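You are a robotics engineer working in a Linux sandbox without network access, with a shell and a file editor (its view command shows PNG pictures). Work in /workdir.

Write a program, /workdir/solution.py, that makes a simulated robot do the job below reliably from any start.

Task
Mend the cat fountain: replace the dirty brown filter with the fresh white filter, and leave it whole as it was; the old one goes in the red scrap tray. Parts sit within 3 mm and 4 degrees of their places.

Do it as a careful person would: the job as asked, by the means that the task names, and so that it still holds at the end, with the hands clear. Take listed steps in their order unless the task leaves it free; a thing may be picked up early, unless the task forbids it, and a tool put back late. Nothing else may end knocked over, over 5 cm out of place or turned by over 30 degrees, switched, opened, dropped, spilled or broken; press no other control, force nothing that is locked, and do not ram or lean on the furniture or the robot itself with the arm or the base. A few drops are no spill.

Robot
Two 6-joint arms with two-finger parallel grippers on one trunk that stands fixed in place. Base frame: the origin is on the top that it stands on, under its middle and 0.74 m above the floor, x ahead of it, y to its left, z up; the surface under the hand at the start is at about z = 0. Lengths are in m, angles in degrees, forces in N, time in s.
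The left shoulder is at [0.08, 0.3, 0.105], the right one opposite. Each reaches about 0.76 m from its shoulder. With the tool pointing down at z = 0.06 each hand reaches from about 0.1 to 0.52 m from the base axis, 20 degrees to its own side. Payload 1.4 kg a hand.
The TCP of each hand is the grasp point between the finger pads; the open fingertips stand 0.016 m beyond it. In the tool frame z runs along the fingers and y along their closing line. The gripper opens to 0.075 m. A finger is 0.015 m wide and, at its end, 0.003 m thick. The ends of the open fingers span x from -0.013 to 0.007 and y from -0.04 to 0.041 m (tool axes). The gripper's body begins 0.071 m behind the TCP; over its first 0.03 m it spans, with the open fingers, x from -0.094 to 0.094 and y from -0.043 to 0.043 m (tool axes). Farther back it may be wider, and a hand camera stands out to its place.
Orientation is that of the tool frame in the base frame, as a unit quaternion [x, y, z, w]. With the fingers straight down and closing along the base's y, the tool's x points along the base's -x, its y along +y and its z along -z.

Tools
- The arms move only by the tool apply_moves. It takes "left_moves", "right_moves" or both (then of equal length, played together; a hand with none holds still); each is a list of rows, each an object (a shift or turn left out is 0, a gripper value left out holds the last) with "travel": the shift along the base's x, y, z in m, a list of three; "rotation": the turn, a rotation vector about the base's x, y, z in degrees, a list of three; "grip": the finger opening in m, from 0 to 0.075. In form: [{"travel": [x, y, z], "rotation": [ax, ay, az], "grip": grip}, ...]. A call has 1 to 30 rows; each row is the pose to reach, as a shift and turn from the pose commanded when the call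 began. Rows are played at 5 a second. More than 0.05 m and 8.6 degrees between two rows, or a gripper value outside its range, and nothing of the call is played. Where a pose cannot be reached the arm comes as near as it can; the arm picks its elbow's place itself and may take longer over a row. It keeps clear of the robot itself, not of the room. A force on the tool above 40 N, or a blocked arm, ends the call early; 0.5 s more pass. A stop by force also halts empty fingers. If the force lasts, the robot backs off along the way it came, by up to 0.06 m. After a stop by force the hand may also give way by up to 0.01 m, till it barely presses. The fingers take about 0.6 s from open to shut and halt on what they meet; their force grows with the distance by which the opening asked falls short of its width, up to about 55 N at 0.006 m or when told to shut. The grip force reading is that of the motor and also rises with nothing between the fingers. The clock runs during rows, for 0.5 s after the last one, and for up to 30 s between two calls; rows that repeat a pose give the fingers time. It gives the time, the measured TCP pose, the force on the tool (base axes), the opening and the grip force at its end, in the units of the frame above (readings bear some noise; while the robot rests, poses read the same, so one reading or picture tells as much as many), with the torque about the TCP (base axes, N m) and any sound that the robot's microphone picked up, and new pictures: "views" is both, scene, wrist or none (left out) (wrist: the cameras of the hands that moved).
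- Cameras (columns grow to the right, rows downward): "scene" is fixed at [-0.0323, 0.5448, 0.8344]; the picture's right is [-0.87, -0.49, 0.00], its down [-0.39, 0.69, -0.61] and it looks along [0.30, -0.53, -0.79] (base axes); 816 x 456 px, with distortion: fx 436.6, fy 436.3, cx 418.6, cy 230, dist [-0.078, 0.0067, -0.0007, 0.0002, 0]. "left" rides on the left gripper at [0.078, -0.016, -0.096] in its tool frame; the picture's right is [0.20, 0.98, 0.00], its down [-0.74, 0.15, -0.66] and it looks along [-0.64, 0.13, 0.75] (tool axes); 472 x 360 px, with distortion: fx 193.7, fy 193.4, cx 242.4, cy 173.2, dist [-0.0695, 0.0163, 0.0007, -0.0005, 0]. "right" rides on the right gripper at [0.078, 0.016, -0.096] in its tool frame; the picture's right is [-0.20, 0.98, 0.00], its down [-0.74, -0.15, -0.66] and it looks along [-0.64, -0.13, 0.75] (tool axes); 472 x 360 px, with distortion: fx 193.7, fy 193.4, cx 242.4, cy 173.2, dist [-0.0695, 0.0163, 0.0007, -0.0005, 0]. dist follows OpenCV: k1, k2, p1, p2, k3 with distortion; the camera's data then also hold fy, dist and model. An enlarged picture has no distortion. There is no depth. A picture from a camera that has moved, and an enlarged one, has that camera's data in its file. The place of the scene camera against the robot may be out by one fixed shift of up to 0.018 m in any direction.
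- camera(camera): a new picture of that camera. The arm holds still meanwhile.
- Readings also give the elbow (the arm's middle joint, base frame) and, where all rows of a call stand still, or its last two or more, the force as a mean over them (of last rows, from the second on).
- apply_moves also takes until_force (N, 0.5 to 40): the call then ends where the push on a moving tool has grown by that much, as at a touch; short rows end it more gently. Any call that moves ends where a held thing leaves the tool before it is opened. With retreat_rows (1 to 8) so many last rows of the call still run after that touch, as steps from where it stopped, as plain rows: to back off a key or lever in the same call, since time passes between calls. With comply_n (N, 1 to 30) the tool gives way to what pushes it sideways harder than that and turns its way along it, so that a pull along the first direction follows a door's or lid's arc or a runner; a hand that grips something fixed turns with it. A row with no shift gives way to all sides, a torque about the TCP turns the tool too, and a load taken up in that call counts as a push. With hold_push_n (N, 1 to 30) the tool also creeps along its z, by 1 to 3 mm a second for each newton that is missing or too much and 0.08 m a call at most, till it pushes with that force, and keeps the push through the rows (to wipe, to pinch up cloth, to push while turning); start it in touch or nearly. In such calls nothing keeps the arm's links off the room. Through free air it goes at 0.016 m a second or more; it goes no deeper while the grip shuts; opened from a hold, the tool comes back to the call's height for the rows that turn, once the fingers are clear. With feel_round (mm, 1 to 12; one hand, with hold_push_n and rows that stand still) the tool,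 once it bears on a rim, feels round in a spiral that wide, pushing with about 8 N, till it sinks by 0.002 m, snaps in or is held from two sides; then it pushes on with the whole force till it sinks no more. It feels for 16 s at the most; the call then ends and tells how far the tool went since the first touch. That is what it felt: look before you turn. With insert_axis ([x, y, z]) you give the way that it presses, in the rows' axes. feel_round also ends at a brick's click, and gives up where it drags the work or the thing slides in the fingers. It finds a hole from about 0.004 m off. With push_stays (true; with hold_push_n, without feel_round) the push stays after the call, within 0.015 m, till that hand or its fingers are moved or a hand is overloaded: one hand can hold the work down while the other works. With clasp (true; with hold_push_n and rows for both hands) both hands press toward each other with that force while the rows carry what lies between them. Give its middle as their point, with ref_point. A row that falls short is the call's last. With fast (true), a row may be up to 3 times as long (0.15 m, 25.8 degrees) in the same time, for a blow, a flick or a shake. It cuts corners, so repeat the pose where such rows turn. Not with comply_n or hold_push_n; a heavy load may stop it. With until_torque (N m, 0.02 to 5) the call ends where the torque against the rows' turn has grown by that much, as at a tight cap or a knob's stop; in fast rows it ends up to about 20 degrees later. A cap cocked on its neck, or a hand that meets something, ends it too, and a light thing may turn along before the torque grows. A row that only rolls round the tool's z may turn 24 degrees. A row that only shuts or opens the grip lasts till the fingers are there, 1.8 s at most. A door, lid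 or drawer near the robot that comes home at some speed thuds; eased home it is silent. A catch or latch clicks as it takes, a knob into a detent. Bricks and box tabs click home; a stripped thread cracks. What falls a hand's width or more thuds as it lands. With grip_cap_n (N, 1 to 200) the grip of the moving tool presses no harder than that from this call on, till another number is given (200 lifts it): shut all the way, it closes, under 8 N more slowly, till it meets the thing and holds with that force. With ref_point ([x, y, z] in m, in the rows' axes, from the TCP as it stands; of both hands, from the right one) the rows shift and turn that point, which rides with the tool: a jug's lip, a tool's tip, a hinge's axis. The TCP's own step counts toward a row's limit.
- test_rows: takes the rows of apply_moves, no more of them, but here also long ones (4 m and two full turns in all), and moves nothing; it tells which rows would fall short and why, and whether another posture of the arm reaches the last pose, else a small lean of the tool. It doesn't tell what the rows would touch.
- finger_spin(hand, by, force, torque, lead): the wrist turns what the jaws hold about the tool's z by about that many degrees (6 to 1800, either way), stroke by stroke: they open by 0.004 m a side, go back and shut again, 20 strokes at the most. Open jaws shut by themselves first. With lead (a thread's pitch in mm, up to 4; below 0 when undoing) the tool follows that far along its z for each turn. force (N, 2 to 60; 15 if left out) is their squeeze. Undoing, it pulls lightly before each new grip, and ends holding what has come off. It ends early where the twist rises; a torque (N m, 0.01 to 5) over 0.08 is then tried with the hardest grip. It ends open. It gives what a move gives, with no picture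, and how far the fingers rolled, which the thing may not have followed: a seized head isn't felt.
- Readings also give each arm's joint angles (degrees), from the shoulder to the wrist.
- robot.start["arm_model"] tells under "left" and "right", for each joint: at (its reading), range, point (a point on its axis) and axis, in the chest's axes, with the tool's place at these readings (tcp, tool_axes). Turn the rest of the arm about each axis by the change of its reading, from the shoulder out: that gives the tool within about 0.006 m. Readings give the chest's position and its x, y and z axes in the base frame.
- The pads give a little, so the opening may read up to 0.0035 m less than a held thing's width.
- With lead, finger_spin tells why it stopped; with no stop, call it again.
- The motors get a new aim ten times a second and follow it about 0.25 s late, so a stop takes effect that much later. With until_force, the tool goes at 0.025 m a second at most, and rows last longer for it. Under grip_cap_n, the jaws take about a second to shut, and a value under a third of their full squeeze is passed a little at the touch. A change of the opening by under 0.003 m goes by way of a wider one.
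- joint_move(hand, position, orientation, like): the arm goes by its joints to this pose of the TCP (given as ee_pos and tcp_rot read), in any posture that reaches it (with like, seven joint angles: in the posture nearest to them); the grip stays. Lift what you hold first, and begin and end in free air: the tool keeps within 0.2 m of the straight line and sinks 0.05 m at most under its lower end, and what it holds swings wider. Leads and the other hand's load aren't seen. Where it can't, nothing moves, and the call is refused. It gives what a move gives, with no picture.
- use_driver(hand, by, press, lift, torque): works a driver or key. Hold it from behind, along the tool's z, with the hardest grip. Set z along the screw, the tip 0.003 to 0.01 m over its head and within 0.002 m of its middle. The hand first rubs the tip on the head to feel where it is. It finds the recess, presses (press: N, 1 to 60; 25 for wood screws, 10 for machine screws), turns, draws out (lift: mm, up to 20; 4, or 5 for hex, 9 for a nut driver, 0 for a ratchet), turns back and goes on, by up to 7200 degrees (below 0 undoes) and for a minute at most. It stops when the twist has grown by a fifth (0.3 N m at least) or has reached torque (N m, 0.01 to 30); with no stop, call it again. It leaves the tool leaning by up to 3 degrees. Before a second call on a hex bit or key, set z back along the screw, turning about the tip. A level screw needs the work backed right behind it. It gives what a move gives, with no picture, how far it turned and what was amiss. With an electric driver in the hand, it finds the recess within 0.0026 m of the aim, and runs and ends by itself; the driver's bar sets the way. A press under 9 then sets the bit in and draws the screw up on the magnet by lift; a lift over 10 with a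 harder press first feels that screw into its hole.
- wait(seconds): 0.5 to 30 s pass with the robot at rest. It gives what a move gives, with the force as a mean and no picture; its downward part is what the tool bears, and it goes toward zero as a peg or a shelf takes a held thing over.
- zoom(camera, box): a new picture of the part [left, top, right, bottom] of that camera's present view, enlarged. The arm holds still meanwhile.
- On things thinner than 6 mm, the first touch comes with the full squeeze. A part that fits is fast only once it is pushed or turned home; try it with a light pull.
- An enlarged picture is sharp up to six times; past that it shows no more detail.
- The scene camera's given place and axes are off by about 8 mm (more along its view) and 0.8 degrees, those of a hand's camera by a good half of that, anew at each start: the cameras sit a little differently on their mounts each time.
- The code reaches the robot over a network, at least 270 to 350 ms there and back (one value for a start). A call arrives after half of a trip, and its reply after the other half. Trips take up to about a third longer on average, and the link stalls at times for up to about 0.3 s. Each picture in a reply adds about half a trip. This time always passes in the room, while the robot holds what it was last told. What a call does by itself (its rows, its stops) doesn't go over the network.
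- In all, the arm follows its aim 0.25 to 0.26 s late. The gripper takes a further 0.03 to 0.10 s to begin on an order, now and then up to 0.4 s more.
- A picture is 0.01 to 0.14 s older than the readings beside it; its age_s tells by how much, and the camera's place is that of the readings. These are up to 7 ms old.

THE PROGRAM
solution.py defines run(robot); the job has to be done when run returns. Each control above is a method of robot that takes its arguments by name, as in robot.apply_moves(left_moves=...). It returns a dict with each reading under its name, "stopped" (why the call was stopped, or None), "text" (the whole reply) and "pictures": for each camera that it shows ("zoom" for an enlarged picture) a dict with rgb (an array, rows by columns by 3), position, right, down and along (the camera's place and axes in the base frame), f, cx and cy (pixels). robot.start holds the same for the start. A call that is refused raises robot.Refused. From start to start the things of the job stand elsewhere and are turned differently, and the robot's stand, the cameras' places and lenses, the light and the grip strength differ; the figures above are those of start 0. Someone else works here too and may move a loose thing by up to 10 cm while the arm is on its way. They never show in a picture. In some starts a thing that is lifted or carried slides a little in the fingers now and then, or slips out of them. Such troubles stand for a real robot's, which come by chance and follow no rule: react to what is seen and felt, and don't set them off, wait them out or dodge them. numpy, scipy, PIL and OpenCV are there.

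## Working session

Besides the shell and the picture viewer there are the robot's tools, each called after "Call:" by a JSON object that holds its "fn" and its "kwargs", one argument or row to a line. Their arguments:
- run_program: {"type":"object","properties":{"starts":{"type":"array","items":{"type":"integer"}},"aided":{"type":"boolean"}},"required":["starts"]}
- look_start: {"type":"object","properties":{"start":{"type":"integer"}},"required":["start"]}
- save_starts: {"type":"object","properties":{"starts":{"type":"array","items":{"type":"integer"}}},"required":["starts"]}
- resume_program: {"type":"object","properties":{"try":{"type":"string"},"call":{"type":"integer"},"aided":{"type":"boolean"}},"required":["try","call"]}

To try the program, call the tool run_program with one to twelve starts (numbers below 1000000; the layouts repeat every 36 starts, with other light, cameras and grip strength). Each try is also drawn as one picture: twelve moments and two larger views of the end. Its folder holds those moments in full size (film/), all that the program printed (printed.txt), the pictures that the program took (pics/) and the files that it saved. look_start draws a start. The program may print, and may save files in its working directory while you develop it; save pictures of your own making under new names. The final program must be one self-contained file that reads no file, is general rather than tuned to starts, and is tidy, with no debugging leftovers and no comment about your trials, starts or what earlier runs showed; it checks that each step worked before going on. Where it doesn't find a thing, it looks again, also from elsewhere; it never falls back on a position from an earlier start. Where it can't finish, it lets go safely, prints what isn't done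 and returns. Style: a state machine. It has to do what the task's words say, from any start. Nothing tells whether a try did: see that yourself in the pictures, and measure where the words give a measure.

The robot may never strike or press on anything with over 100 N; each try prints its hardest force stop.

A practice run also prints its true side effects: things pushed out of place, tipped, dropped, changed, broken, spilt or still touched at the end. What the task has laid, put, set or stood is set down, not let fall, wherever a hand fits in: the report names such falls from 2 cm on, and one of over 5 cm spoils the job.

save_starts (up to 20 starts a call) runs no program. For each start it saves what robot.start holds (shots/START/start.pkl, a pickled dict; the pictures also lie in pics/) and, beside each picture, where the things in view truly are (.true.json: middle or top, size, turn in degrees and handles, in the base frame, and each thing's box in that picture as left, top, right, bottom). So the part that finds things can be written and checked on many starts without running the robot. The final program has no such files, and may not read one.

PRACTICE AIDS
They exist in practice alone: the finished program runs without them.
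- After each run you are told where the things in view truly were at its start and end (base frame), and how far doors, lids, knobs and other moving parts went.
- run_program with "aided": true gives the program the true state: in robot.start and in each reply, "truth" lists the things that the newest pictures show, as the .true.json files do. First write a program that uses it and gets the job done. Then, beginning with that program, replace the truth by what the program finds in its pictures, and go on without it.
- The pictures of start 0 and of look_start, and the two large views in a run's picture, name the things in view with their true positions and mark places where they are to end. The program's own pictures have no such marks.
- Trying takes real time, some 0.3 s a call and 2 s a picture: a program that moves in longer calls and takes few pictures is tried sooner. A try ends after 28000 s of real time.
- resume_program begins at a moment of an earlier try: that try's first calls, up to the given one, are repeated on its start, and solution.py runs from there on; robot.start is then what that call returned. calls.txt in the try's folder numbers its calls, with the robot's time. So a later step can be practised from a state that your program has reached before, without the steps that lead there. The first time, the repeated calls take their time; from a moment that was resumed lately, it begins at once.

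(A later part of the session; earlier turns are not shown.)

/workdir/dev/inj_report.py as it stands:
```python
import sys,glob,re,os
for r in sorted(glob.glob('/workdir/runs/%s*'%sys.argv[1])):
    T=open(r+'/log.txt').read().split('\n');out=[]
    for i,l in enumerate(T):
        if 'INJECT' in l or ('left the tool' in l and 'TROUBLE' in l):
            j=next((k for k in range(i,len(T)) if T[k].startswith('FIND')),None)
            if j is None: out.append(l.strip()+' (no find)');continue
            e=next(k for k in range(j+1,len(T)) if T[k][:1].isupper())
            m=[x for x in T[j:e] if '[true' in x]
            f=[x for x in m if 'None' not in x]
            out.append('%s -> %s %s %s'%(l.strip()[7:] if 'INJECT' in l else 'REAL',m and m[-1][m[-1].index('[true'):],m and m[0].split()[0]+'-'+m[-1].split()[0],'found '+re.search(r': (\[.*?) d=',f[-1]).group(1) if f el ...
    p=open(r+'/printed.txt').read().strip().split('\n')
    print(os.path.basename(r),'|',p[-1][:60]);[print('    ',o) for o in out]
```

Call:
{"fn": "run_program", "kwargs": {
  "starts": [2,9,12,13,14,20,21,23,24,27],
  "aided": true
}}

```text
start 2: the program ran to its end; ended at 249 s after 144 calls; force stops 0; side effects: none; picture: runs/018_start2/film.png
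truly, at the start (base frame, m): fountain basin middle [0.235, 0.0, 0.063], turned -84.0 degrees; fresh white filter middle [0.397, -0.202, 0.013], turned -127.0 degrees; blue fountain dish middle [0.235, 0.0, 0.095], turned -84.0 degrees; daisy spout middle [0.235, 0.0, 0.13], turned -84.0 degrees; scrap tray top [0.262, 0.26, 0.004], turned -56.0 degrees; red scrap tray middle [0.262, 0.26, 0.013], turned -56.0 degrees; leaflet middle [0.609, 0.079, 0.133], turned -90.0 degrees; can of pet food middle [0.65, 0.58, 0.055], turned -82.0 degrees
truly, at the end (base frame, m): fountain basin middle [0.235, 0.0, 0.063], turned -84.0 degrees; fresh white filter middle [0.397, -0.202, 0.013], turned -127.0 degrees; blue fountain dish middle [0.235, 0.0, 0.095], turned -84.0 degrees; daisy spout middle [0.313, 0.456, 0.018], turned 12.0 degrees; scrap tray top [0.262, 0.26, 0.004], turned -56.0 degrees; red scrap tray middle [0.262, 0.26, 0.013], turned -56.0 degrees; can of pet food middle [0.65, 0.58, 0.055], turned -82.0 degrees
CARRY: the daisy slipped out of the fingers

start 9: the program ran to its end; ended at 222 s after 136 calls; force stops 0; side effects: none; picture: runs/018_start9/film.png
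truly, at the start (base frame, m): fountain basin middle [0.28, -0.06, 0.063], turned -46.0 degrees; fresh white filter middle [0.264, -0.339, 0.013], turned 99.0 degrees; blue fountain dish middle [0.28, -0.06, 0.095], turned -46.0 degrees; daisy spout middle [0.28, -0.06, 0.13], turned -46.0 degrees; scrap tray top [0.265, 0.231, 0.004], turned -86.0 degrees; red scrap tray middle [0.265, 0.231, 0.013], turned -86.0 degrees; leaflet middle [0.587, -0.052, 0.133], turned -92.0 degrees; can of pet food middle [0.65, 0.53, 0.055], turned -82.0 degrees
truly, at the end (base frame, m): fountain basin middle [0.28, -0.06, 0.063], turned -46.0 degrees; fresh white filter middle [0.264, -0.339, 0.013], turned 99.0 degrees; blue fountain dish middle [0.28, -0.06, 0.095], turned -46.0 degrees; daisy spout middle [0.397, -0.462, 0.018], turned -124.0 degrees; scrap tray top [0.265, 0.231, 0.004], turned -86.0 degrees; red scrap tray middle [0.265, 0.231, 0.013], turned -86.0 degrees; leaflet middle [0.587, -0.052, 0.133], turned -92.0 degrees
CARRY: the daisy slipped out of the fingers

start 12: the program ran to its end; ended at 714 s after 396 calls; force stops 0; side effects: none; picture: runs/018_start12/film.png
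truly, at the start (base frame, m): fountain basin middle [0.2, 0.092, 0.063], turned -119.0 degrees; fresh white filter middle [0.168, -0.152, 0.013], turned 149.0 degrees; blue fountain dish middle [0.2, 0.092, 0.095], turned -119.0 degrees; daisy spout middle [0.2, 0.092, 0.13], turned -119.0 degrees; scrap tray top [0.251, 0.393, 0.004], turned -112.0 degrees; red scrap tray middle [0.251, 0.393, 0.013], turned -112.0 degrees; leaflet middle [0.535, 0.126, 0.133], turned -93.0 degrees
truly, at the end (base frame, m): fountain basin middle [0.195, 0.118, 0.063], turned -132.0 degrees; fresh white filter middle [0.182, -0.132, 0.013], turned 148.0 degrees; blue fountain dish middle [0.178, 0.657, 0.015], turned 17.0 degrees; daisy spout middle [0.33, 0.571, 0.018], turned -11.0 degrees; dirty brown filter middle [0.252, 0.394, 0.017], turned -22.0 degrees; scrap tray top [0.251, 0.393, 0.004], turned -112.0 degrees; red scrap tray middle [0.251, 0.393, 0.013], turned -112.0 degrees; leaflet middle [0.535, 0.126, 0.133], turned -93.0 degrees
CARRY: the fresh filter slipped out of the fingers
APPROACH: the fresh filter isn't where it was
AIM: the left hand finds no room to watch the basin
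AIM: the left hand finds no room to watch the basin
Not done: fresh filter onto the pipe; dish onto the pipe; daisy onto the pipe

start 13: the program ran to its end; ended at 456 s after 269 calls; force stops 0; side effects: none; picture: runs/018_start13/film.png
truly, at the start (base frame, m): fountain basin middle [0.341, 0.009, 0.063], turned -59.0 degrees; fresh white filter middle [0.252, -0.223, 0.013], turned -69.0 degrees; blue fountain dish middle [0.341, 0.009, 0.095], turned -59.0 degrees; daisy spout middle [0.341, 0.009, 0.13], turned -59.0 degrees; scrap tray top [0.275, 0.26, 0.004], turned -102.0 degrees; red scrap tray middle [0.275, 0.26, 0.013], turned -102.0 degrees; leaflet middle [0.615, 0.083, 0.133], turned -87.0 degrees; can of pet food middle [0.65, 0.58, 0.055], turned -82.0 degrees
truly, at the end (base frame, m): fountain basin middle [0.341, 0.009, 0.063], turned -59.0 degrees; fresh white filter middle [0.252, -0.223, 0.013], turned -69.0 degrees; blue fountain dish middle [0.263, 0.509, 0.015], turned 32.0 degrees; daisy spout middle [0.057, 0.612, 0.018], turned 77.0 degrees; dirty brown filter middle [0.333, 0.007, 0.129], turned -63.0 degrees; scrap tray top [0.275, 0.26, 0.004], turned -102.0 degrees; red scrap tray middle [0.275, 0.26, 0.013], turned -102.0 degrees
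CARRY: the dirty filter slipped out of the fingers
PICK_UP: the fingers missed the dirty filter
PICK_UP: the fingers missed the dirty filter
APPROACH: the dirty filter isn't where it was
Not done: dirty filter into the tray; fresh filter onto the pipe; dish onto the pipe; daisy onto the pipe

start 14: the program ran to its end; ended at 265 s after 148 calls; force stops 0; side effects: none; picture: runs/018_start14/film.png
truly, at the start (base frame, m): fountain basin middle [0.236, 0.003, 0.063], turned -88.0 degrees; fresh white filter middle [0.295, -0.227, 0.013], turned -171.0 degrees; blue fountain dish middle [0.236, 0.003, 0.095], turned -88.0 degrees; daisy spout middle [0.236, 0.003, 0.13], turned -88.0 degrees; scrap tray top [0.4, 0.265, 0.004], turned -115.0 degrees; red scrap tray middle [0.4, 0.265, 0.013], turned -115.0 degrees; leaflet middle [0.523, -0.131, 0.133], turned -83.0 degrees; can of pet food middle [0.65, 0.58, 0.055], turned -82.0 degrees
truly, at the end (base frame, m): fountain basin middle [0.236, 0.003, 0.063], turned -88.0 degrees; fresh white filter middle [0.295, -0.227, 0.013], turned -171.0 degrees; blue fountain dish middle [0.236, 0.003, 0.095], turned -88.0 degrees; daisy spout middle [0.109, -0.627, 0.018], turned 120.0 degrees; scrap tray top [0.4, 0.265, 0.004], turned -115.0 degrees; red scrap tray middle [0.4, 0.265, 0.013], turned -115.0 degrees
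CARRY: the daisy slipped out of the fingers

start 20: the program ran to its end; ended at 285 s after 161 calls; force stops 0; side effects: none; picture: runs/018_start20/film.png
truly, at the start (base frame, m): fountain basin middle [0.318, -0.077, 0.063], turned -107.0 degrees; fresh white filter middle [0.333, -0.327, 0.013], turned -39.0 degrees; blue fountain dish middle [0.318, -0.077, 0.095], turned -107.0 degrees; daisy spout middle [0.318, -0.077, 0.13], turned -107.0 degrees; scrap tray top [0.329, 0.294, 0.004], turned -90.0 degrees; red scrap tray middle [0.329, 0.294, 0.013], turned -90.0 degrees; leaflet middle [0.607, 0.063, 0.133], turned -92.0 degrees; can of pet food middle [0.65, 0.58, 0.055], turned -82.0 degrees
truly, at the end (base frame, m): fountain basin middle [0.318, -0.077, 0.063], turned -107.0 degrees; fresh white filter middle [0.333, -0.327, 0.013], turned -39.0 degrees; blue fountain dish middle [0.318, -0.077, 0.095], turned -107.0 degrees; daisy spout middle [0.054, -0.588, 0.018], turned 123.0 degrees; scrap tray top [0.329, 0.294, 0.004], turned -90.0 degrees; red scrap tray middle [0.329, 0.294, 0.013], turned -90.0 degrees; leaflet middle [0.607, 0.063, 0.133], turned -92.0 degrees
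CARRY: the daisy slipped out of the fingers
GRASP: the daisy has moved

start 21: the program ran to its end; ended at 509 s after 325 calls; force stops 0; side effects: filter old was dropped, not set down; picture: runs/018_start21/film.png
truly, at the start (base frame, m): fountain basin middle [0.252, 0.017, 0.063], turned -87.0 degrees; fresh white filter middle [0.325, -0.193, 0.013], turned -173.0 degrees; blue fountain dish middle [0.252, 0.017, 0.095], turned -87.0 degrees; daisy spout middle [0.252, 0.017, 0.13], turned -87.0 degrees; scrap tray top [0.241, 0.334, 0.004], turned -115.0 degrees; red scrap tray middle [0.241, 0.334, 0.013], turned -115.0 degrees; leaflet middle [0.554, -0.052, 0.133], turned -94.0 degrees; can of pet food middle [0.65, 0.63, 0.055], turned -82.0 degrees
truly, at the end (base frame, m): fountain basin middle [0.252, 0.016, 0.063], turned -87.0 degrees; fresh white filter middle [0.325, -0.193, 0.013], turned -173.0 degrees; blue fountain dish middle [0.12, 0.598, 0.015], turned 52.0 degrees; daisy spout middle [0.326, 0.532, 0.018], turned 13.0 degrees; dirty brown filter middle [0.239, 0.334, 0.017], turned -93.0 degrees; scrap tray top [0.241, 0.334, 0.004], turned -115.0 degrees; red scrap tray middle [0.241, 0.334, 0.013], turned -115.0 degrees; leaflet middle [0.554, -0.052, 0.133], turned -94.0 degrees
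CARRY: the dirty filter slipped out of the fingers
TURN_OVER: the right arm was stopped (it fell short)
FIND: the right arm was stopped (it fell short)

start 23: the program ran to its end; ended at 238 s after 137 calls; force stops 0; side effects: none; picture: runs/018_start23/film.png
truly, at the start (base frame, m): fountain basin middle [0.219, 0.027, 0.063], turned -45.0 degrees; fresh white filter middle [0.27, -0.263, 0.013], turned -12.0 degrees; blue fountain dish middle [0.219, 0.027, 0.095], turned -45.0 degrees; daisy spout middle [0.219, 0.027, 0.13], turned -45.0 degrees; scrap tray top [0.331, 0.285, 0.004], turned -96.0 degrees; red scrap tray middle [0.331, 0.285, 0.013], turned -96.0 degrees; leaflet middle [0.556, 0.076, 0.133], turned -87.0 degrees; can of pet food middle [0.6, 0.63, 0.055], turned -82.0 degrees
truly, at the end (base frame, m): fountain basin middle [0.219, 0.027, 0.063], turned -45.0 degrees; fresh white filter middle [0.27, -0.263, 0.013], turned -12.0 degrees; blue fountain dish middle [0.219, 0.027, 0.095], turned -45.0 degrees; daisy spout middle [0.301, 0.475, 0.018], turned 61.0 degrees; red scrap tray middle [0.331, 0.285, 0.013], turned -96.0 degrees; can of pet food middle [0.6, 0.63, 0.055], turned -82.0 degrees
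CARRY: the daisy slipped out of the fingers

start 24: the program ran to its end; ended at 467 s after 296 calls; force stops 0; side effects: none; picture: runs/018_start24/film.png
truly, at the start (base frame, m): fountain basin middle [0.232, 0.041, 0.063], turned -84.0 degrees; fresh white filter middle [0.336, -0.231, 0.013], turned -88.0 degrees; blue fountain dish middle [0.232, 0.041, 0.095], turned -84.0 degrees; daisy spout middle [0.232, 0.041, 0.13], turned -84.0 degrees; scrap tray top [0.259, 0.334, 0.004], turned -113.0 degrees; red scrap tray middle [0.259, 0.334, 0.013], turned -113.0 degrees; leaflet middle [0.577, 0.019, 0.133], turned -81.0 degrees
truly, at the end (base frame, m): fountain basin middle [0.232, 0.041, 0.063], turned -84.0 degrees; fresh white filter middle [0.336, -0.231, 0.013], turned -88.0 degrees; blue fountain dish middle [0.115, 0.603, 0.015], turned 53.0 degrees; daisy spout middle [0.31, 0.527, 0.018], turned 15.0 degrees; dirty brown filter middle [0.259, 0.336, 0.017], turned -23.0 degrees; scrap tray top [0.26, 0.335, 0.004], turned -112.0 degrees; red scrap tray middle [0.26, 0.335, 0.013], turned -112.0 degrees
CARRY: the dirty filter slipped out of the fingers

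start 27: the program ran to its end; ended at 374 s after 247 calls; force stops 0; side effects: none; picture: runs/018_start27/film.png
truly, at the start (base frame, m): fountain basin middle [0.265, -0.041, 0.063], turned -86.0 degrees; fresh white filter middle [0.303, -0.277, 0.013], turned -112.0 degrees; blue fountain dish middle [0.265, -0.041, 0.095], turned -86.0 degrees; daisy spout middle [0.265, -0.041, 0.13], turned -86.0 degrees; scrap tray top [0.279, 0.246, 0.004], turned -97.0 degrees; red scrap tray middle [0.279, 0.246, 0.013], turned -97.0 degrees; leaflet middle [0.596, -0.089, 0.133], turned -99.0 degrees; can of pet food middle [0.65, 0.58, 0.055], turned -82.0 degrees
truly, at the end (base frame, m): fountain basin middle [0.265, -0.041, 0.063], turned -86.0 degrees; fresh white filter middle [0.303, -0.277, 0.013], turned -112.0 degrees; blue fountain dish middle [0.286, -0.505, 0.015], turned 178.0 degrees; daisy spout middle [0.086, -0.578, 0.018], turned 136.0 degrees; dirty brown filter middle [0.28, 0.247, 0.017], turned -38.0 degrees; scrap tray top [0.28, 0.247, 0.004], turned -97.0 degrees; red scrap tray middle [0.28, 0.247, 0.013], turned -97.0 degrees; leaflet middle [0.596, -0.089, 0.133], turned -99.0 degrees
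CARRY: the dirty filter slipped out of the fingers
```

```bash
cd /workdir/dev; python3 inj_report.py 018
```

```text
018_start12 | Not done: fresh filter onto the pipe; dish onto the pipe; da
     fresh filter d=0.059 -> [true [181, -18] z -2 tilt 69 yaw 166.0] #68-#102 found [177.8  -1.5  55.5] tilt 30.2 yaw -16.9
018_start13 | Not done: dirty filter into the tray; fresh filter onto the 
     dirty filter d=0.050 -> [true [333, 10] z 64 tilt 38 yaw -67.0] #57-#60 found [344.5   4.2 115.8] tilt 97.7 yaw 36.1
018_start14 | CARRY: the daisy slipped out of the fingers
     daisy d=0.082 -> [true [223, -37] z 82 tilt 13 yaw -98.0] #35-#46 found [223.2 -36.6  92. ] tilt 12.4 yaw -145.3
018_start2 | CARRY: the daisy slipped out of the fingers
     daisy d=0.082 -> [true [222, 39] z 80 tilt 18 yaw -80.0] #33-#43 found [224.8  36.8  92. ] tilt 17.4 yaw -169.5
018_start20 | GRASP: the daisy has moved
     daisy d=0.080 -> [true [297, -112] z 76 tilt 26 yaw -107.0] #31-#36 found [ 300.8 -110.2   98.3] tilt 26.0 yaw -63.0
018_start21 | FIND: the right arm was stopped (it fell short)
     dirty filter d=0.050 -> [true [245, 39] z 40 tilt 78 yaw -102.0] #57-#72 found [255.4  37.5 114.7] tilt 78.2 yaw -3.4
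018_start23 | CARRY: the daisy slipped out of the fingers
     daisy d=0.099 -> [true [212, 77] z 83 tilt 10 yaw -34.0] #35-#39 found [203.2  76.3  95. ] tilt 9.4 yaw 145.6
018_start24 | CARRY: the dirty filter slipped out of the fingers
     dirty filter d=0.093 -> [true [247, 184] z -10 tilt 39 yaw -76.0] #58-#70 found [250.8 171.4  38.8] tilt 38.8 yaw -20.6
018_start27 | CARRY: the dirty filter slipped out of the fingers
     dirty filter d=0.049 -> [true [264, -41] z 56 tilt 0 yaw -85.0] #55-#56 found [265.  -39.   48.7] tilt 1.3 yaw 34.1
018_start9 | CARRY: the daisy slipped out of the fingers
     daisy d=0.081 -> [true [297, -106] z 85 tilt 10 yaw -58.0] #36-#40 found [ 300.1 -110.4   92. ] tilt 9.9 yaw -59.0
```

```bash
cd /workdir/dev; ls; wc -l src/*; cat mk.sh; cat inj.sh
```

```text
a.jpg
arm0.py
b.jpg
c.jpg
cal.pkl
cal.py
cal2.py
cal3.py
col.py
e1.py
e10.py
e2.py
e3.py
e4.py
e5.py
e6.py
e7.py
e8.py
e9.py
ed.py
geo.py
geo2.py
geo3.py
inj.sh
inj_report.py
kin.py
lib.py
list.txt
logger.py
m0.jpg
m1.jpg
m2.jpg
mk.sh
mont.py
old
p.py
prof.py
sheet.py
show.py
sol_016.py
src
src_013
src_015
t1.py
t10.py
t11.py
t12.py
t13.py
t14.py
t15.py
t16.py
t17.py
t18.py
t19.py
t2.py
t20.py
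t21.py
t22.py
t23.py
t24.py
t25.py
t26.py
t3.py
t4.py
t5.py
t6.py
t7.py
t8.py
t9.py
tips.py
vis0.py
  148 src/10_geom.py
   99 src/20_view.py
  112 src/25_parts.py
  240 src/30_fit.py
  213 src/40_arm.py
   66 src/50_calib.py
  116 src/60_plan.py
  555 src/70_job.py
 1549 total
#!/bin/bash
cd /workdir; if [ "$1" = final ]; then cat dev/src/*.py > solution.py; else cat dev/src/*.py dev/logger.py > solution.py; fi
python3 -m py_compile solution.py && wc -l solution.py; python3 -m pyflakes solution.py 2>/dev/null
#!/bin/bash
# dev build with slip injection: inj.sh SEED STEPS_EXPR [extra]
cd /workdir; dev/mk.sh >/dev/null
python3 - "$1" "$2" "$3" <<'P'
import sys
s=open('/workdir/solution.py').read()
s=s.replace('#INJ',"INJECT = dict(seed=%s, steps=lambda rng: %s, range=dict(dai=(0.01,0.13),dis=(0.01,0.17),dir=(0.01,0.14),fre=(0.01,0.14)))\n%s"%tuple(sys.argv[1:4]))
open('/workdir/solution.py','w').write(s)
P
python3 -m py_compile solution.py
```

```bash
cd /workdir/dev; cat src/70_job.py
```

```text
# ---------------------------------------------------------------- the job

State = Enum("State", "WAKE CALIBRATE SURVEY PLAN APPROACH GRASP LIFT CARRY AIM SET_DOWN CENTRE THREAD SEAT PRESS "
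                      "RELEASE CHECK FIND PICK_UP TURN_OVER INSPECT GIVE_UP DONE")
ASIDE, IN_TRAY, ON_PIPE = "aside", "into the tray", "onto the pipe"
STEPS = ((DAISY, ASIDE), (DISH, ASIDE), (DIRTY_FILTER, IN_TRAY),
         (FRESH_FILTER, ON_PIPE), (DISH, ON_PIPE), (DAISY, ON_PIPE))
MOST_TROUBLES = 7       # for one step


class Job:
    """The state machine. Each state is the method of the same name, which returns the next state."""

    def __init__(self, robot):
        self.robot = robot
        self.arms = [Arm(robot, side) for side in SIDES]
        self.calibrated = False
        self.poses = {}                                     # where each thing was last seen
        self.stack = [BASIN, DIRTY_FILTER, DISH, DAISY]     # what the fountain consists of at present
        self.yaws = {}                                      # how the parts sat in the fountain
        self.rests = {}                                     # for each part, a place on the table or the tray
        self.todo = list(STEPS)
        self.troubles = Counter()
        self.arm, self.holding = self.arms[0], False
        self.in_hand = self.goal = None                     # the part's pose in the tool's axes, and where it is to go

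    def run(self):
        state = State.WAKE
        while state is not State.DONE:
            try:
                state = getattr(self, state.name.lower())()
            except (Trouble, self.robot.Refused) as trouble:
                print(f"{state.name}: {trouble}")
                state = self.after_trouble()

    def after_trouble(self):
        if self.holding and self.fingers_empty():
            self.holding, self.poses[self.part] = False, self.held_pose.level(0.0)
        self.troubles[len(self.todo)] += 1
        if self.troubles[len(self.todo)] > MOST_TROUBLES:
            return State.GIVE_UP
        if not self.calibrated:
            return State.WAKE
        if FRESH_FILTER not in self.poses or TRAY not in self.poses:
            return State.SURVEY
        if not self.todo:
            return State.INSPECT
        return State.LIFT if self.holding else State.FIND

    @property
    def part(self):
        return self.todo[0][0]

    @property
    def destination(self):
        return self.todo[0][1]

    @property
    def base(self):
        """The thing by which the part's goal is found."""
        return TRAY if self.destination == IN_TRAY else DISH if self.part is DAISY else BASIN

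    @property
    def eye(self):
        """The arm that looks at that thing. A filter or the dish hides the basin from the hand that holds it."""
        return self.other(self.arm) if self.base is BASIN else self.arm

    @property
    def fountain(self):
        return self.poses[BASIN].p

    @property
    def held_pose(self):
        return self.arm.pose @ self.in_hand

    def other(self, arm):
        return self.arms[arm is self.arms[0]]

    def tool_for(self, pose):
        return pose @ self.in_hand.inverse()

    def covers(self):
        return self.part.covers(self.held_pose) if self.holding else []

    # ---- seeing

    def note(self, thing, pose):
        """Remembers a thing's pose; the parts of the fountain go with each other."""
        if thing in self.stack and abs(pose.p[2] - thing.seat) < 0.01 or not self.calibrated:
            for each in self.stack:
                self.poses[each] = Pose(pose.p, self.poses.get(each, pose).R).level(each.seat)
        self.poses[thing] = pose if thing.grip else pose.level(0.0)
        return pose

    def sight(self, arm, thing, guess=None, rough=False, turned=True):
        """The pose of a thing that stands about where it is thought to, or None."""
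        guess = guess or self.poses[thing]
        view = arm.look(thing.bounds(guess, 0.03 if rough else 0.012))
        pose = measure(view, thing, guess, rough, self.covers(), turned)
        if not pose and not rough:
            pose = measure(view, thing, guess, True, self.covers(), turned)
        return self.note(thing, pose) if pose and self.could_rest(thing, pose) else None

    def could_rest(self, thing, pose):
        """Whether the thing can stand like this. What looks like a white filter floating is the basin's rim."""
        if thing is FRESH_FILTER and pose.p[2] > 0.04 and pose.tilt < 18:
            return norm((pose.p - self.fountain)[:2]) < 0.015
        return -0.04 < pose.p[2] < 0.15 and (pose.tilt < 60 or thing in self.rests)

    def guesses(self, view, thing):
        """Where the picture suggests that a thing is. A part that has been carried may have fallen any way."""
        last, carried = self.poses.get(thing), thing in self.rests and thing not in self.stack
        heights = {0.0, thing.seat, DISH.seat + 0.01} if carried else {thing.seat * (thing in self.stack)}
        turn = last.level(0.0).R if last else None
        found = [(score, Pose(point, turn)) for z in heights for score, point in search(view, thing, z, self.covers())
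                 if not carried or z == 0 or norm((point - self.fountain)[:2]) < 0.15]
        if carried and thing is DAISY:
            found += [(score, Pose(point + DAISY.height * UP, np.diag([1, -1, -1])))
                      for score, point in search(view, DAISY_STEM, 0.0)]
        found = [(score + 0.3 * bool(last and norm((pose.p - last.p)[:2]) < 0.13), pose) for score, pose in found
                 if min(arm.radius(pose.p) for arm in self.arms) < 0.55]
        yield from (pose for _, pose in sorted(found, key=lambda each: -each[0])[:4])
        if carried and thing in FILTERS:
            yield from search_on_edge(view, thing, self.fountain)

    def spot(self, arm, thing):
        """The pose of a thing that is anywhere in the camera's present view, or None."""
        pose = self.sight(arm, thing) if thing in self.poses else None
        if pose:
            return pose
        poses = (self.sight(arm, thing, guess, rough=True) for guess in self.guesses(arm.look(), thing))
        return next(filter(None, poses), None)

    def seek(self, thing):
        """Looks for a thing with the free hands, from near where it was and then all over the table.
        Returns the arm that sees it."""
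        arms = [arm for arm in self.arms if not (self.holding and arm is self.arm)]
        stances = [(arm, arm.lookout(direction)) for direction in LOOKOUTS for arm in arms]
        if thing in self.poses:
            last = at_height(self.poses[thing].p, 0.2)
            stances[:0] = [(arm, arm.easy_stance(arm.within(last, 0.17, np.clip(arm.radius(last) - 0.07, 0.17, 0.42))))
                           for arm in sorted(arms, key=lambda arm: arm.radius(last))]
        for arm, stance in stances:
            if stance is None:
                continue
            if not self.holding:
                self.other(arm).go_home()
            arm.travel(stance)
            if self.spot(arm, thing):
                return arm
        raise Trouble(f"the {thing.name} is nowhere to be seen")

    def fingers_empty(self):
        return self.arm.opening < self.part.width - 0.008

    def check_hold(self):
        """Makes sure that the part is still in the fingers, and measures how it sits there."""
        part, guess = self.part, self.held_pose
        view = self.arm.look(part.bounds(guess, 0.012))
        pose = measure(view, part, guess) or measure(view, part, guess, rough=True)
        if not pose or norm(pose.p - guess.p) > 0.008:
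            self.arm.grip(0.0)
        if self.fingers_empty():
            raise Trouble(f"the {part.name} slipped out of the fingers")
        if pose:
            self.in_hand = self.arm.pose.inverse() @ pose
        self.poses[part] = self.held_pose

    # ---- states: getting ready

    def wake(self):
        """Finds where each camera sits against its fingertips, and raises the hands."""
        self.calibration = Calibration(self.arms)
        for arm in self.arms:
            views = [arm.look(arm.pose.apply(FINGERS))]
            arm.travel(arm.easy_stance(at_height(arm.pose.p, 0.2)) or arm.lookout(0), 0.0, grip=OPEN)
            for direction in (-30, 0, 30, 60, -60):
                arm.travel(arm.lookout(direction))
                views.append(arm.look(arm.pose.apply(FINGERS)))
                tips = finger_tips(views, arm.pose, arm.opening) if len(views) > 2 else None
                if tips is not None:
                    break
            arm.go_home()
            if tips is None:
                raise Trouble(f"the {arm.side} camera doesn't show the fingertips")
            self.calibration.add_tips(arm, tips)
        return State.CALIBRATE

    def calibrate(self):
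        """Finds the fountain, and corrects both arms' readings by looking at its dish from several sides."""
        self.seek(DISH)
        for arm in sorted(self.arms, key=lambda arm: arm.radius(self.fountain)):
            self.other(arm).go_home()
            for offset in ([-0.1, 0.06, 0.22], [0.0, 0.0, 0.195], [-0.06, -0.06, 0.19], None):
                if offset:
                    point = self.fountain + rot_z(arm.azimuth(self.fountain)) @ offset
                    stance = arm.easy_stance(arm.within(point, 0.15, 0.46 + offset[0] / 2))
                else:
                    stance = watch_pose(arm, self.fountain, self.other(arm), [self.other(arm).q])
                if stance is None:
                    continue
                arm.travel(stance)
                dish = self.sight(arm, DISH, rough=True) or self.spot(arm, DISH)
                if not dish:
                    raise Trouble("the dish is out of sight")
                dish, agreed = self.calibration.add_dish(arm, dish)
                if not agreed:
                    raise Trouble("the views of the dish don't agree")
                self.note(DISH, dish)
            arm.go_home()
        self.calibrated = True
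        return State.SURVEY

    def survey(self):
        """Makes sure of the fresh filter and the tray before the fountain is opened."""
        self.seek(FRESH_FILTER)
        self.seek(TRAY)
        return State.PLAN

    # ---- states: moving one part

    def plan(self):
        """Chooses the arm, the grip and the goal for the next step."""
        part, pose = self.part, self.poses[self.part]
        if pose.tilt > 50 and part.other_grip:
            return State.PICK_UP
        goal = {ON_PIPE: Pose(at_height(self.fountain, part.seat), rot_z(self.yaws.get(part, 0.0))),
                IN_TRAY: self.poses[TRAY].level(TRAY_FLOOR), ASIDE: pose}[self.destination]
        for arm in sorted(self.arms, key=lambda arm: max(arm.radius(pose.p), arm.radius(goal.p))):
            if arm.radius(pose.p) > 0.53:
                continue
            self.other(arm).go_home()
            if self.destination == ASIDE:
                goal = self.free_spot(arm, part) or self.rests.get(part)
            if goal and self.choose_grip(arm, goal):
                self.rests[part] = self.goal if self.destination != ON_PIPE else self.rests.get(part, pose)
                return State.APPROACH
        raise Trouble(f"neither arm can take the {part.name} {self.destination}")

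    def choose_grip(self, arm, goal):
        plan = plan_grip(arm, self.part, self.poses[self.part], goal, self.fountain, self.destination != ON_PIPE)
        if plan:
            self.arm, (self.in_hand, self.goal) = arm, plan
        return bool(plan)

    def free_spot(self, arm, part):
        """A place on the table where the arm can lay the part, or None."""
        views = []
        for directions in ((0, 30, 60), (-30, -60)):
            for direction in directions:
                arm.travel(arm.lookout(direction))
                views.append(arm.look())
            spot = parking_spot(arm, part, free_room(views), self.fountain)
            if spot is not None:
                return Pose(spot)
        return None

    def approach(self):
        """Brings the open hand over the part, and looks whether it is still there."""
        arm, part, planned = self.arm, self.part, self.poses[self.part]
        tool = self.tool_for(planned)
        above = self.tool_for(planned.level(planned.p[2] + 0.08))
        above.p[2] = max(min(above.p[2], TRAVEL_HEIGHT - 0.025), tool.p[2] + 0.04)
        arm.travel(above, grip=part.width + 0.028)
        pose = self.spot(arm, part)
        if not pose:
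            raise Trouble(f"the {part.name} isn't where it was")
        return State.GRASP if norm(pose.p - planned.p) < 0.02 and self.choose_grip(arm, self.goal) else State.PLAN

    def grasp(self):
        """Goes down round the hub, centres on it by sight, and grips."""
        arm, part = self.arm, self.part
        for lift in (0.025, 0.0, 0.0, 0.0):
            planned = self.poses[part]
            tool = self.tool_for(planned @ Pose(lift * UP))
            if lift == 0 and norm(arm.pose.p - tool.p) < 0.001:
                break
            if arm.pose.p[2] - tool.p[2] > 0.004 and arm.lower(tool):
                raise Trouble(f"the hand met something over the {part.name}")
            arm.settle(tool)
            pose = self.sight(arm, part)
            if not pose or norm(pose.p - planned.p) > 0.008:
                raise Trouble(f"the {part.name} has moved")
        if part in self.stack:
            self.yaws.setdefault(FRESH_FILTER if part is DIRTY_FILTER else part, self.poses[part].yaw)
        arm.grip(0.0)
        if abs(arm.opening - part.width) > 0.005:
            raise Trouble(f"the fingers missed the {part.name}")
        self.in_hand, self.holding = arm.pose.inverse() @ self.poses[part], True
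        self.stack = [each for each in self.stack if each is not part]
        return State.LIFT

    def lift(self):
        """Draws the part straight up till it is clear of everything."""
        pose = self.held_pose
        height = CARRY_HEIGHT + self.part.radius * np.sin(np.radians(pose.tilt)) * (pose.tilt > 5)
        self.arm.move(self.tool_for(Pose(at_height(pose.p, height), pose.R)), step=0.008)
        self.check_hold()
        return State.CARRY

    def carry_to(self, point, height=CARRY_HEIGHT):
        """Carries the part level, turned as it is to end."""
        clear = self.tool_for(self.goal.level(CARRY_HEIGHT)).p[2]
        self.arm.travel(self.tool_for(Pose(at_height(point, height), self.goal.R)), clear)

    def carry(self):
        """Takes the part over its goal; short of the tray, so that the camera sees past the part."""
        arm, point = self.arm, self.goal.p
        self.other(arm).go_home()
        if self.destination == IN_TRAY:
            point = arm.within(point, 0.0, max(arm.radius(point) - 0.06, 0.18))
        self.carry_to(point)
        self.check_hold()
        return State.SET_DOWN if self.destination == ASIDE else State.AIM

    def aim(self):
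        """Looks again at what is to take the part, and brings the part right over it."""
        arm, eye, base, planned = self.arm, self.eye, self.base, self.goal
        if eye is not arm:
            eye.travel(watch_pose(eye, self.fountain, arm, [arm.q, arm.joints(self.tool_for(planned), arm.q)[0]]))
        pose = self.sight(eye, base)
        in_place = pose and norm((pose.p - planned.p)[:2]) < 0.025
        if not in_place:
            self.other(arm).go_home()
            self.carry_to(arm.lookout(0).p)
            self.seek(base)
        self.goal = Pose(at_height(self.poses[base].p, planned.p[2]), planned.R)
        if base is TRAY:
            self.goal = self.goal.turned(arm.azimuth(self.goal.p) - arm.azimuth(planned.p))
        elif not in_place:
            raise Trouble(f"the {base.name} isn't where it was")
        self.carry_to(self.goal.p)
        self.check_hold()
        return State.THREAD if self.destination == ON_PIPE else State.SET_DOWN

    def set_down(self):
        """Lowers the part till the table or the tray bears it."""
        arm = self.arm
        arm.move(self.tool_for(self.goal.shifted(0.05 * UP)), step=0.015)
        self.check_hold()
        arm.settle(self.tool_for(self.goal.shifted(0.045 * UP)), 0.002)
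        arm.lower(self.tool_for(self.goal.shifted(0.012 * UP)))
        if not arm.lower(self.tool_for(self.goal.shifted(-0.04 * UP)), 0.006):
            raise Trouble(f"nothing bears the {self.part.name}")
        arm.relax()
        self.check_hold()
        if self.held_pose.p[2] > self.goal.p[2] + 0.022:
            raise Trouble(f"something is in the way of the {self.part.name}")
        return State.CENTRE if self.destination == IN_TRAY else State.RELEASE

    def centre(self):
        """Shifts the dirty filter to the middle of the tray, in which it rests."""
        arm, floor = self.arm, self.held_pose.p[2]
        for _ in range(3):
            rest = self.held_pose
            tray = self.sight(arm, TRAY, Pose(rest.p - TRAY_FLOOR * UP, self.poses[TRAY].R), rough=True, turned=False)
            if not tray or norm((rest.p - tray.p)[:2]) > 0.03:
                raise Trouble("the tray isn't under the filter")
            if norm((rest.p - tray.p)[:2]) < 0.002:
                break
            middle = Pose(tray.p, self.goal.R)
            arm.move(self.tool_for(rest.level(floor + 0.01)), step=0.005, free=False)
            arm.settle(self.tool_for(middle.level(floor + 0.007)))
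            arm.move(self.tool_for(middle.level(floor - 0.002)), step=0.003, free=False)
            self.check_hold()
        return State.RELEASE

    def on_pipe_axis(self):
        """The held part's pose in axes that stand at the pipe's foot, from one picture of both."""
        part, eye, base, guess = self.part, self.eye, self.base, self.held_pose
        view = eye.look(np.vstack([part.bounds(guess, 0.008), base.bounds(self.poses[base], -0.02 * (base is DISH))]))
        pose = measure(view, part, guess)
        under = measure(view, base, self.poses[base], covers=part.covers(pose or guess))
        if not pose or not under:
            self.check_hold()
            raise Trouble(f"the {part.name} and the {base.name} aren't both in sight")
        self.note(base, under)
        return (under @ Pose(-base.seat * UP, rot_z(-under.yaw))).inverse() @ pose

    def tool_to(self, seen, point):
        """The tool's pose that takes the part from where it is seen to a point in the same axes, upright."""
        held = self.held_pose
        upright = rot_z(wrap(self.goal.yaw - held.yaw)) @ rot_z(seen.yaw) @ seen.R.T @ held.R
        return self.tool_for(Pose(held.p + point - seen.p, upright))

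    def thread(self):
        """Centres the bore just over the pipe, and tries whether it goes on."""
        arm, part, tool_to = self.arm, self.part, self.tool_to
        mouth = BASIN.height - part.bore
        seen = self.on_pipe_axis()
        for aim in [np.zeros(3), np.zeros(3), *ring(0.0015, 0.0, np.radians([0, 120, 240, 60, 180, 300]))]:
            for _ in range(6):
                centred = norm((seen.p - aim)[:2]) < 0.002
                if norm((seen.p - aim)[:2]) < 0.0007 and seen.p[2] < mouth + 0.005 and seen.tilt < 1.2:
                    break
                arm.move(tool_to(seen, aim + (mouth + (0.003 if centred else 0.006)) * UP), step=0.005)
                seen = self.on_pipe_axis()
            arm.heard = ""
            arm.lower(tool_to(seen, aim + (mouth - 0.009) * UP))
            seen = self.on_pipe_axis()
            if seen.p[2] < mouth - 0.0035 and norm(seen.p[:2]) < 0.003:
                return State.SEAT
            arm.move(tool_to(seen, at_height(seen.p, mouth + 0.006)), step=0.005, free=False)
            self.check_hold()
            seen = self.on_pipe_axis()
        raise Trouble(f"the {part.name} doesn't go onto the pipe")

    def seat(self):
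        """Slides the part down the pipe. The dish has some play on it, so it is centred just over its seat."""
        arm, part = self.arm, self.part
        seen = self.on_pipe_axis()
        if part is DISH:
            arm.lower(self.tool_to(seen, (part.seat + 0.005) * UP))
            for corrections_left in (3, 2, 1, 0):
                seen = self.on_pipe_axis()
                if norm(seen.p[:2]) < 0.0007 or not corrections_left:
                    break
                arm.move(self.tool_to(seen, (part.seat + 0.005) * UP), step=0.005, free=False)
        arm.lower(self.tool_to(seen, at_height(seen.p, part.seat - 0.004)))
        return State.PRESS if part is DAISY else State.RELEASE

    def press(self):
        """Pushes the daisy home till it snaps in."""
        arm = self.arm
        for depth in (0.008, 0.014, 0.02, 0.028):
            if "snap" not in arm.heard:
                arm.move(arm.pose.shifted(-depth * UP), step=0.004, free=False)
        if "snap" not in arm.heard:
            raise Trouble("the daisy doesn't snap in")
        return State.RELEASE

    def release(self):
        """Lets the part go where it rests, and rises."""
        arm, part = self.arm, self.part
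        arm.relax()
        self.poses[part] = self.held_pose
        self.let_go()
        arm.move(arm.raised(arm.pose, arm.pose.p[2] + 0.035), step=0.01)
        self.other(arm).go_home()
        return State.CHECK

    def let_go(self):
        self.arm.grip(self.part.width + 0.02)
        self.holding = False

    def lies_aside(self):
        """Whether the part lies flat on the table, out of the way of everything else."""
        part, pose = self.part, self.poses[self.part]
        gaps = [norm((other.p - pose.p)[:2]) - part.radius - thing.radius - 0.03 * (thing is BASIN)
                for thing, other in self.poses.items() if thing is not part]
        return pose.p[2] < 0.025 and pose.tilt < 9 and min(gaps) > 0.005

    def in_tray(self):
        """Whether the dirty filter lies flat in the tray, as one hand sees both."""
        pose = self.spot(self.seek(TRAY), DIRTY_FILTER)
        offset = pose and self.poses[TRAY].inverse() @ pose
        return bool(offset and (np.abs(offset.p[:2]) < [0.032, 0.024]).all() and offset.tilt < 6)

    def check(self):
        """Looks whether the part lies as it should."""
        arm, part = self.arm, self.part
        pose = self.spot(arm, part)
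        if not pose:
            raise Trouble(f"the {part.name} isn't where it was let go")
        if self.destination == ON_PIPE:
            good = abs(pose.p[2] - part.seat) < 0.004 and pose.tilt < 4
        else:
            good = self.in_tray() if self.destination == IN_TRAY else self.lies_aside()
        if not good:
            raise Trouble(f"the {part.name} doesn't lie as it should")
        if self.destination == ON_PIPE:
            self.stack.append(part)
            self.note(part, pose)
        self.todo.pop(0)
        return State.PLAN if self.todo else State.INSPECT

    # ---- states: getting a part back

    def find(self):
        """Takes the empty hand away, and looks for the part wherever it is."""
        self.let_go()
        self.arm = self.seek(self.part)
        return State.CHECK if self.destination == ASIDE and self.lies_aside() else State.PLAN

    def pick_up(self):
        """Takes a part that lies on edge or upside down, and lifts it clear."""
        part, planned, place = self.part, self.poses[self.part], self.rests[self.part].p
        for arm in sorted(self.arms, key=lambda arm: arm.radius(place)):
            self.other(arm).go_home()
            plan = plan_turn(arm, part, planned, place, self.fountain)
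            if plan:
                break
        else:
            raise Trouble(f"neither arm can turn the {part.name} over")
        self.arm, (self.in_hand, high, self.goal) = arm, plan
        arm.travel(self.tool_for(high), grip=0.06)
        arm.move(self.tool_for(planned.shifted(0.03 * UP)))
        tool = self.tool_for(Pose((self.sight(arm, part) or planned).p, planned.R))
        if arm.lower(tool):
            raise Trouble(f"the hand met something over the {part.name}")
        arm.settle(tool, 0.002)
        arm.grip(0.0)
        if not 0.006 < arm.opening < 0.028:
            raise Trouble(f"the fingers missed the {part.name}")
        arm.move(tool.shifted(0.03 * UP), self.tool_for(high), step=0.015)
        return State.TURN_OVER

    def turn_over(self):
        """Stands that part's lower edge on the table, tipped far over, and lets it sink onto its foot."""
        arm, goal = self.arm, self.goal
        arm.play(list(np.linspace(arm.q, arm.joints(self.tool_for(goal.shifted(CARRY_HEIGHT * UP)))[0], 20)[1:]))
        arm.move(self.tool_for(goal.shifted(0.03 * UP)), step=0.015)
        self.poses[self.part] = goal.level(0.0)
        arm.lower(self.tool_for(goal.shifted(-0.03 * UP)), 0.006)
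        arm.relax()
        arm.grip(OPEN)
        arm.move(arm.pose.shifted(0.06 * unit(at_height(-arm.pose.R[:, 2], 0.0))), step=0.008)
        return State.FIND

    # ---- states: ending

    def inspect(self):
        """Looks over the finished work, and takes the hands clear."""
        if not self.in_tray():
            self.todo.append((DIRTY_FILTER, IN_TRAY))
            raise Trouble("the dirty filter is out of the tray")
        for arm in self.arms:
            arm.go_home()
        print("The fountain is whole, with the fresh filter in it; the dirty one lies in the tray.")
        return State.DONE

    def give_up(self):
        """Lays down what is held, takes the hands clear, and tells what is left."""
        print("Not done: " + ("; ".join(f"{part.name} {where}" for part, where in self.todo) or "the last look"))
        with suppress(Trouble, self.robot.Refused):
            self.other(self.arm).go_home()
        if self.holding:
            self.goal = self.rests[self.part]
            with suppress(Trouble, self.robot.Refused):
                self.lift()
                self.carry_to(self.goal.p)
            with suppress(Trouble, self.robot.Refused):
                self.arm.lower(self.tool_for(self.held_pose.level(-0.03)))
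            with suppress(Trouble, self.robot.Refused):
                self.arm.relax()
                self.let_go()
        with suppress(Trouble, self.robot.Refused):
            self.arm.go_home()
        return State.DONE


def run(robot):
    Job(robot).run()
```

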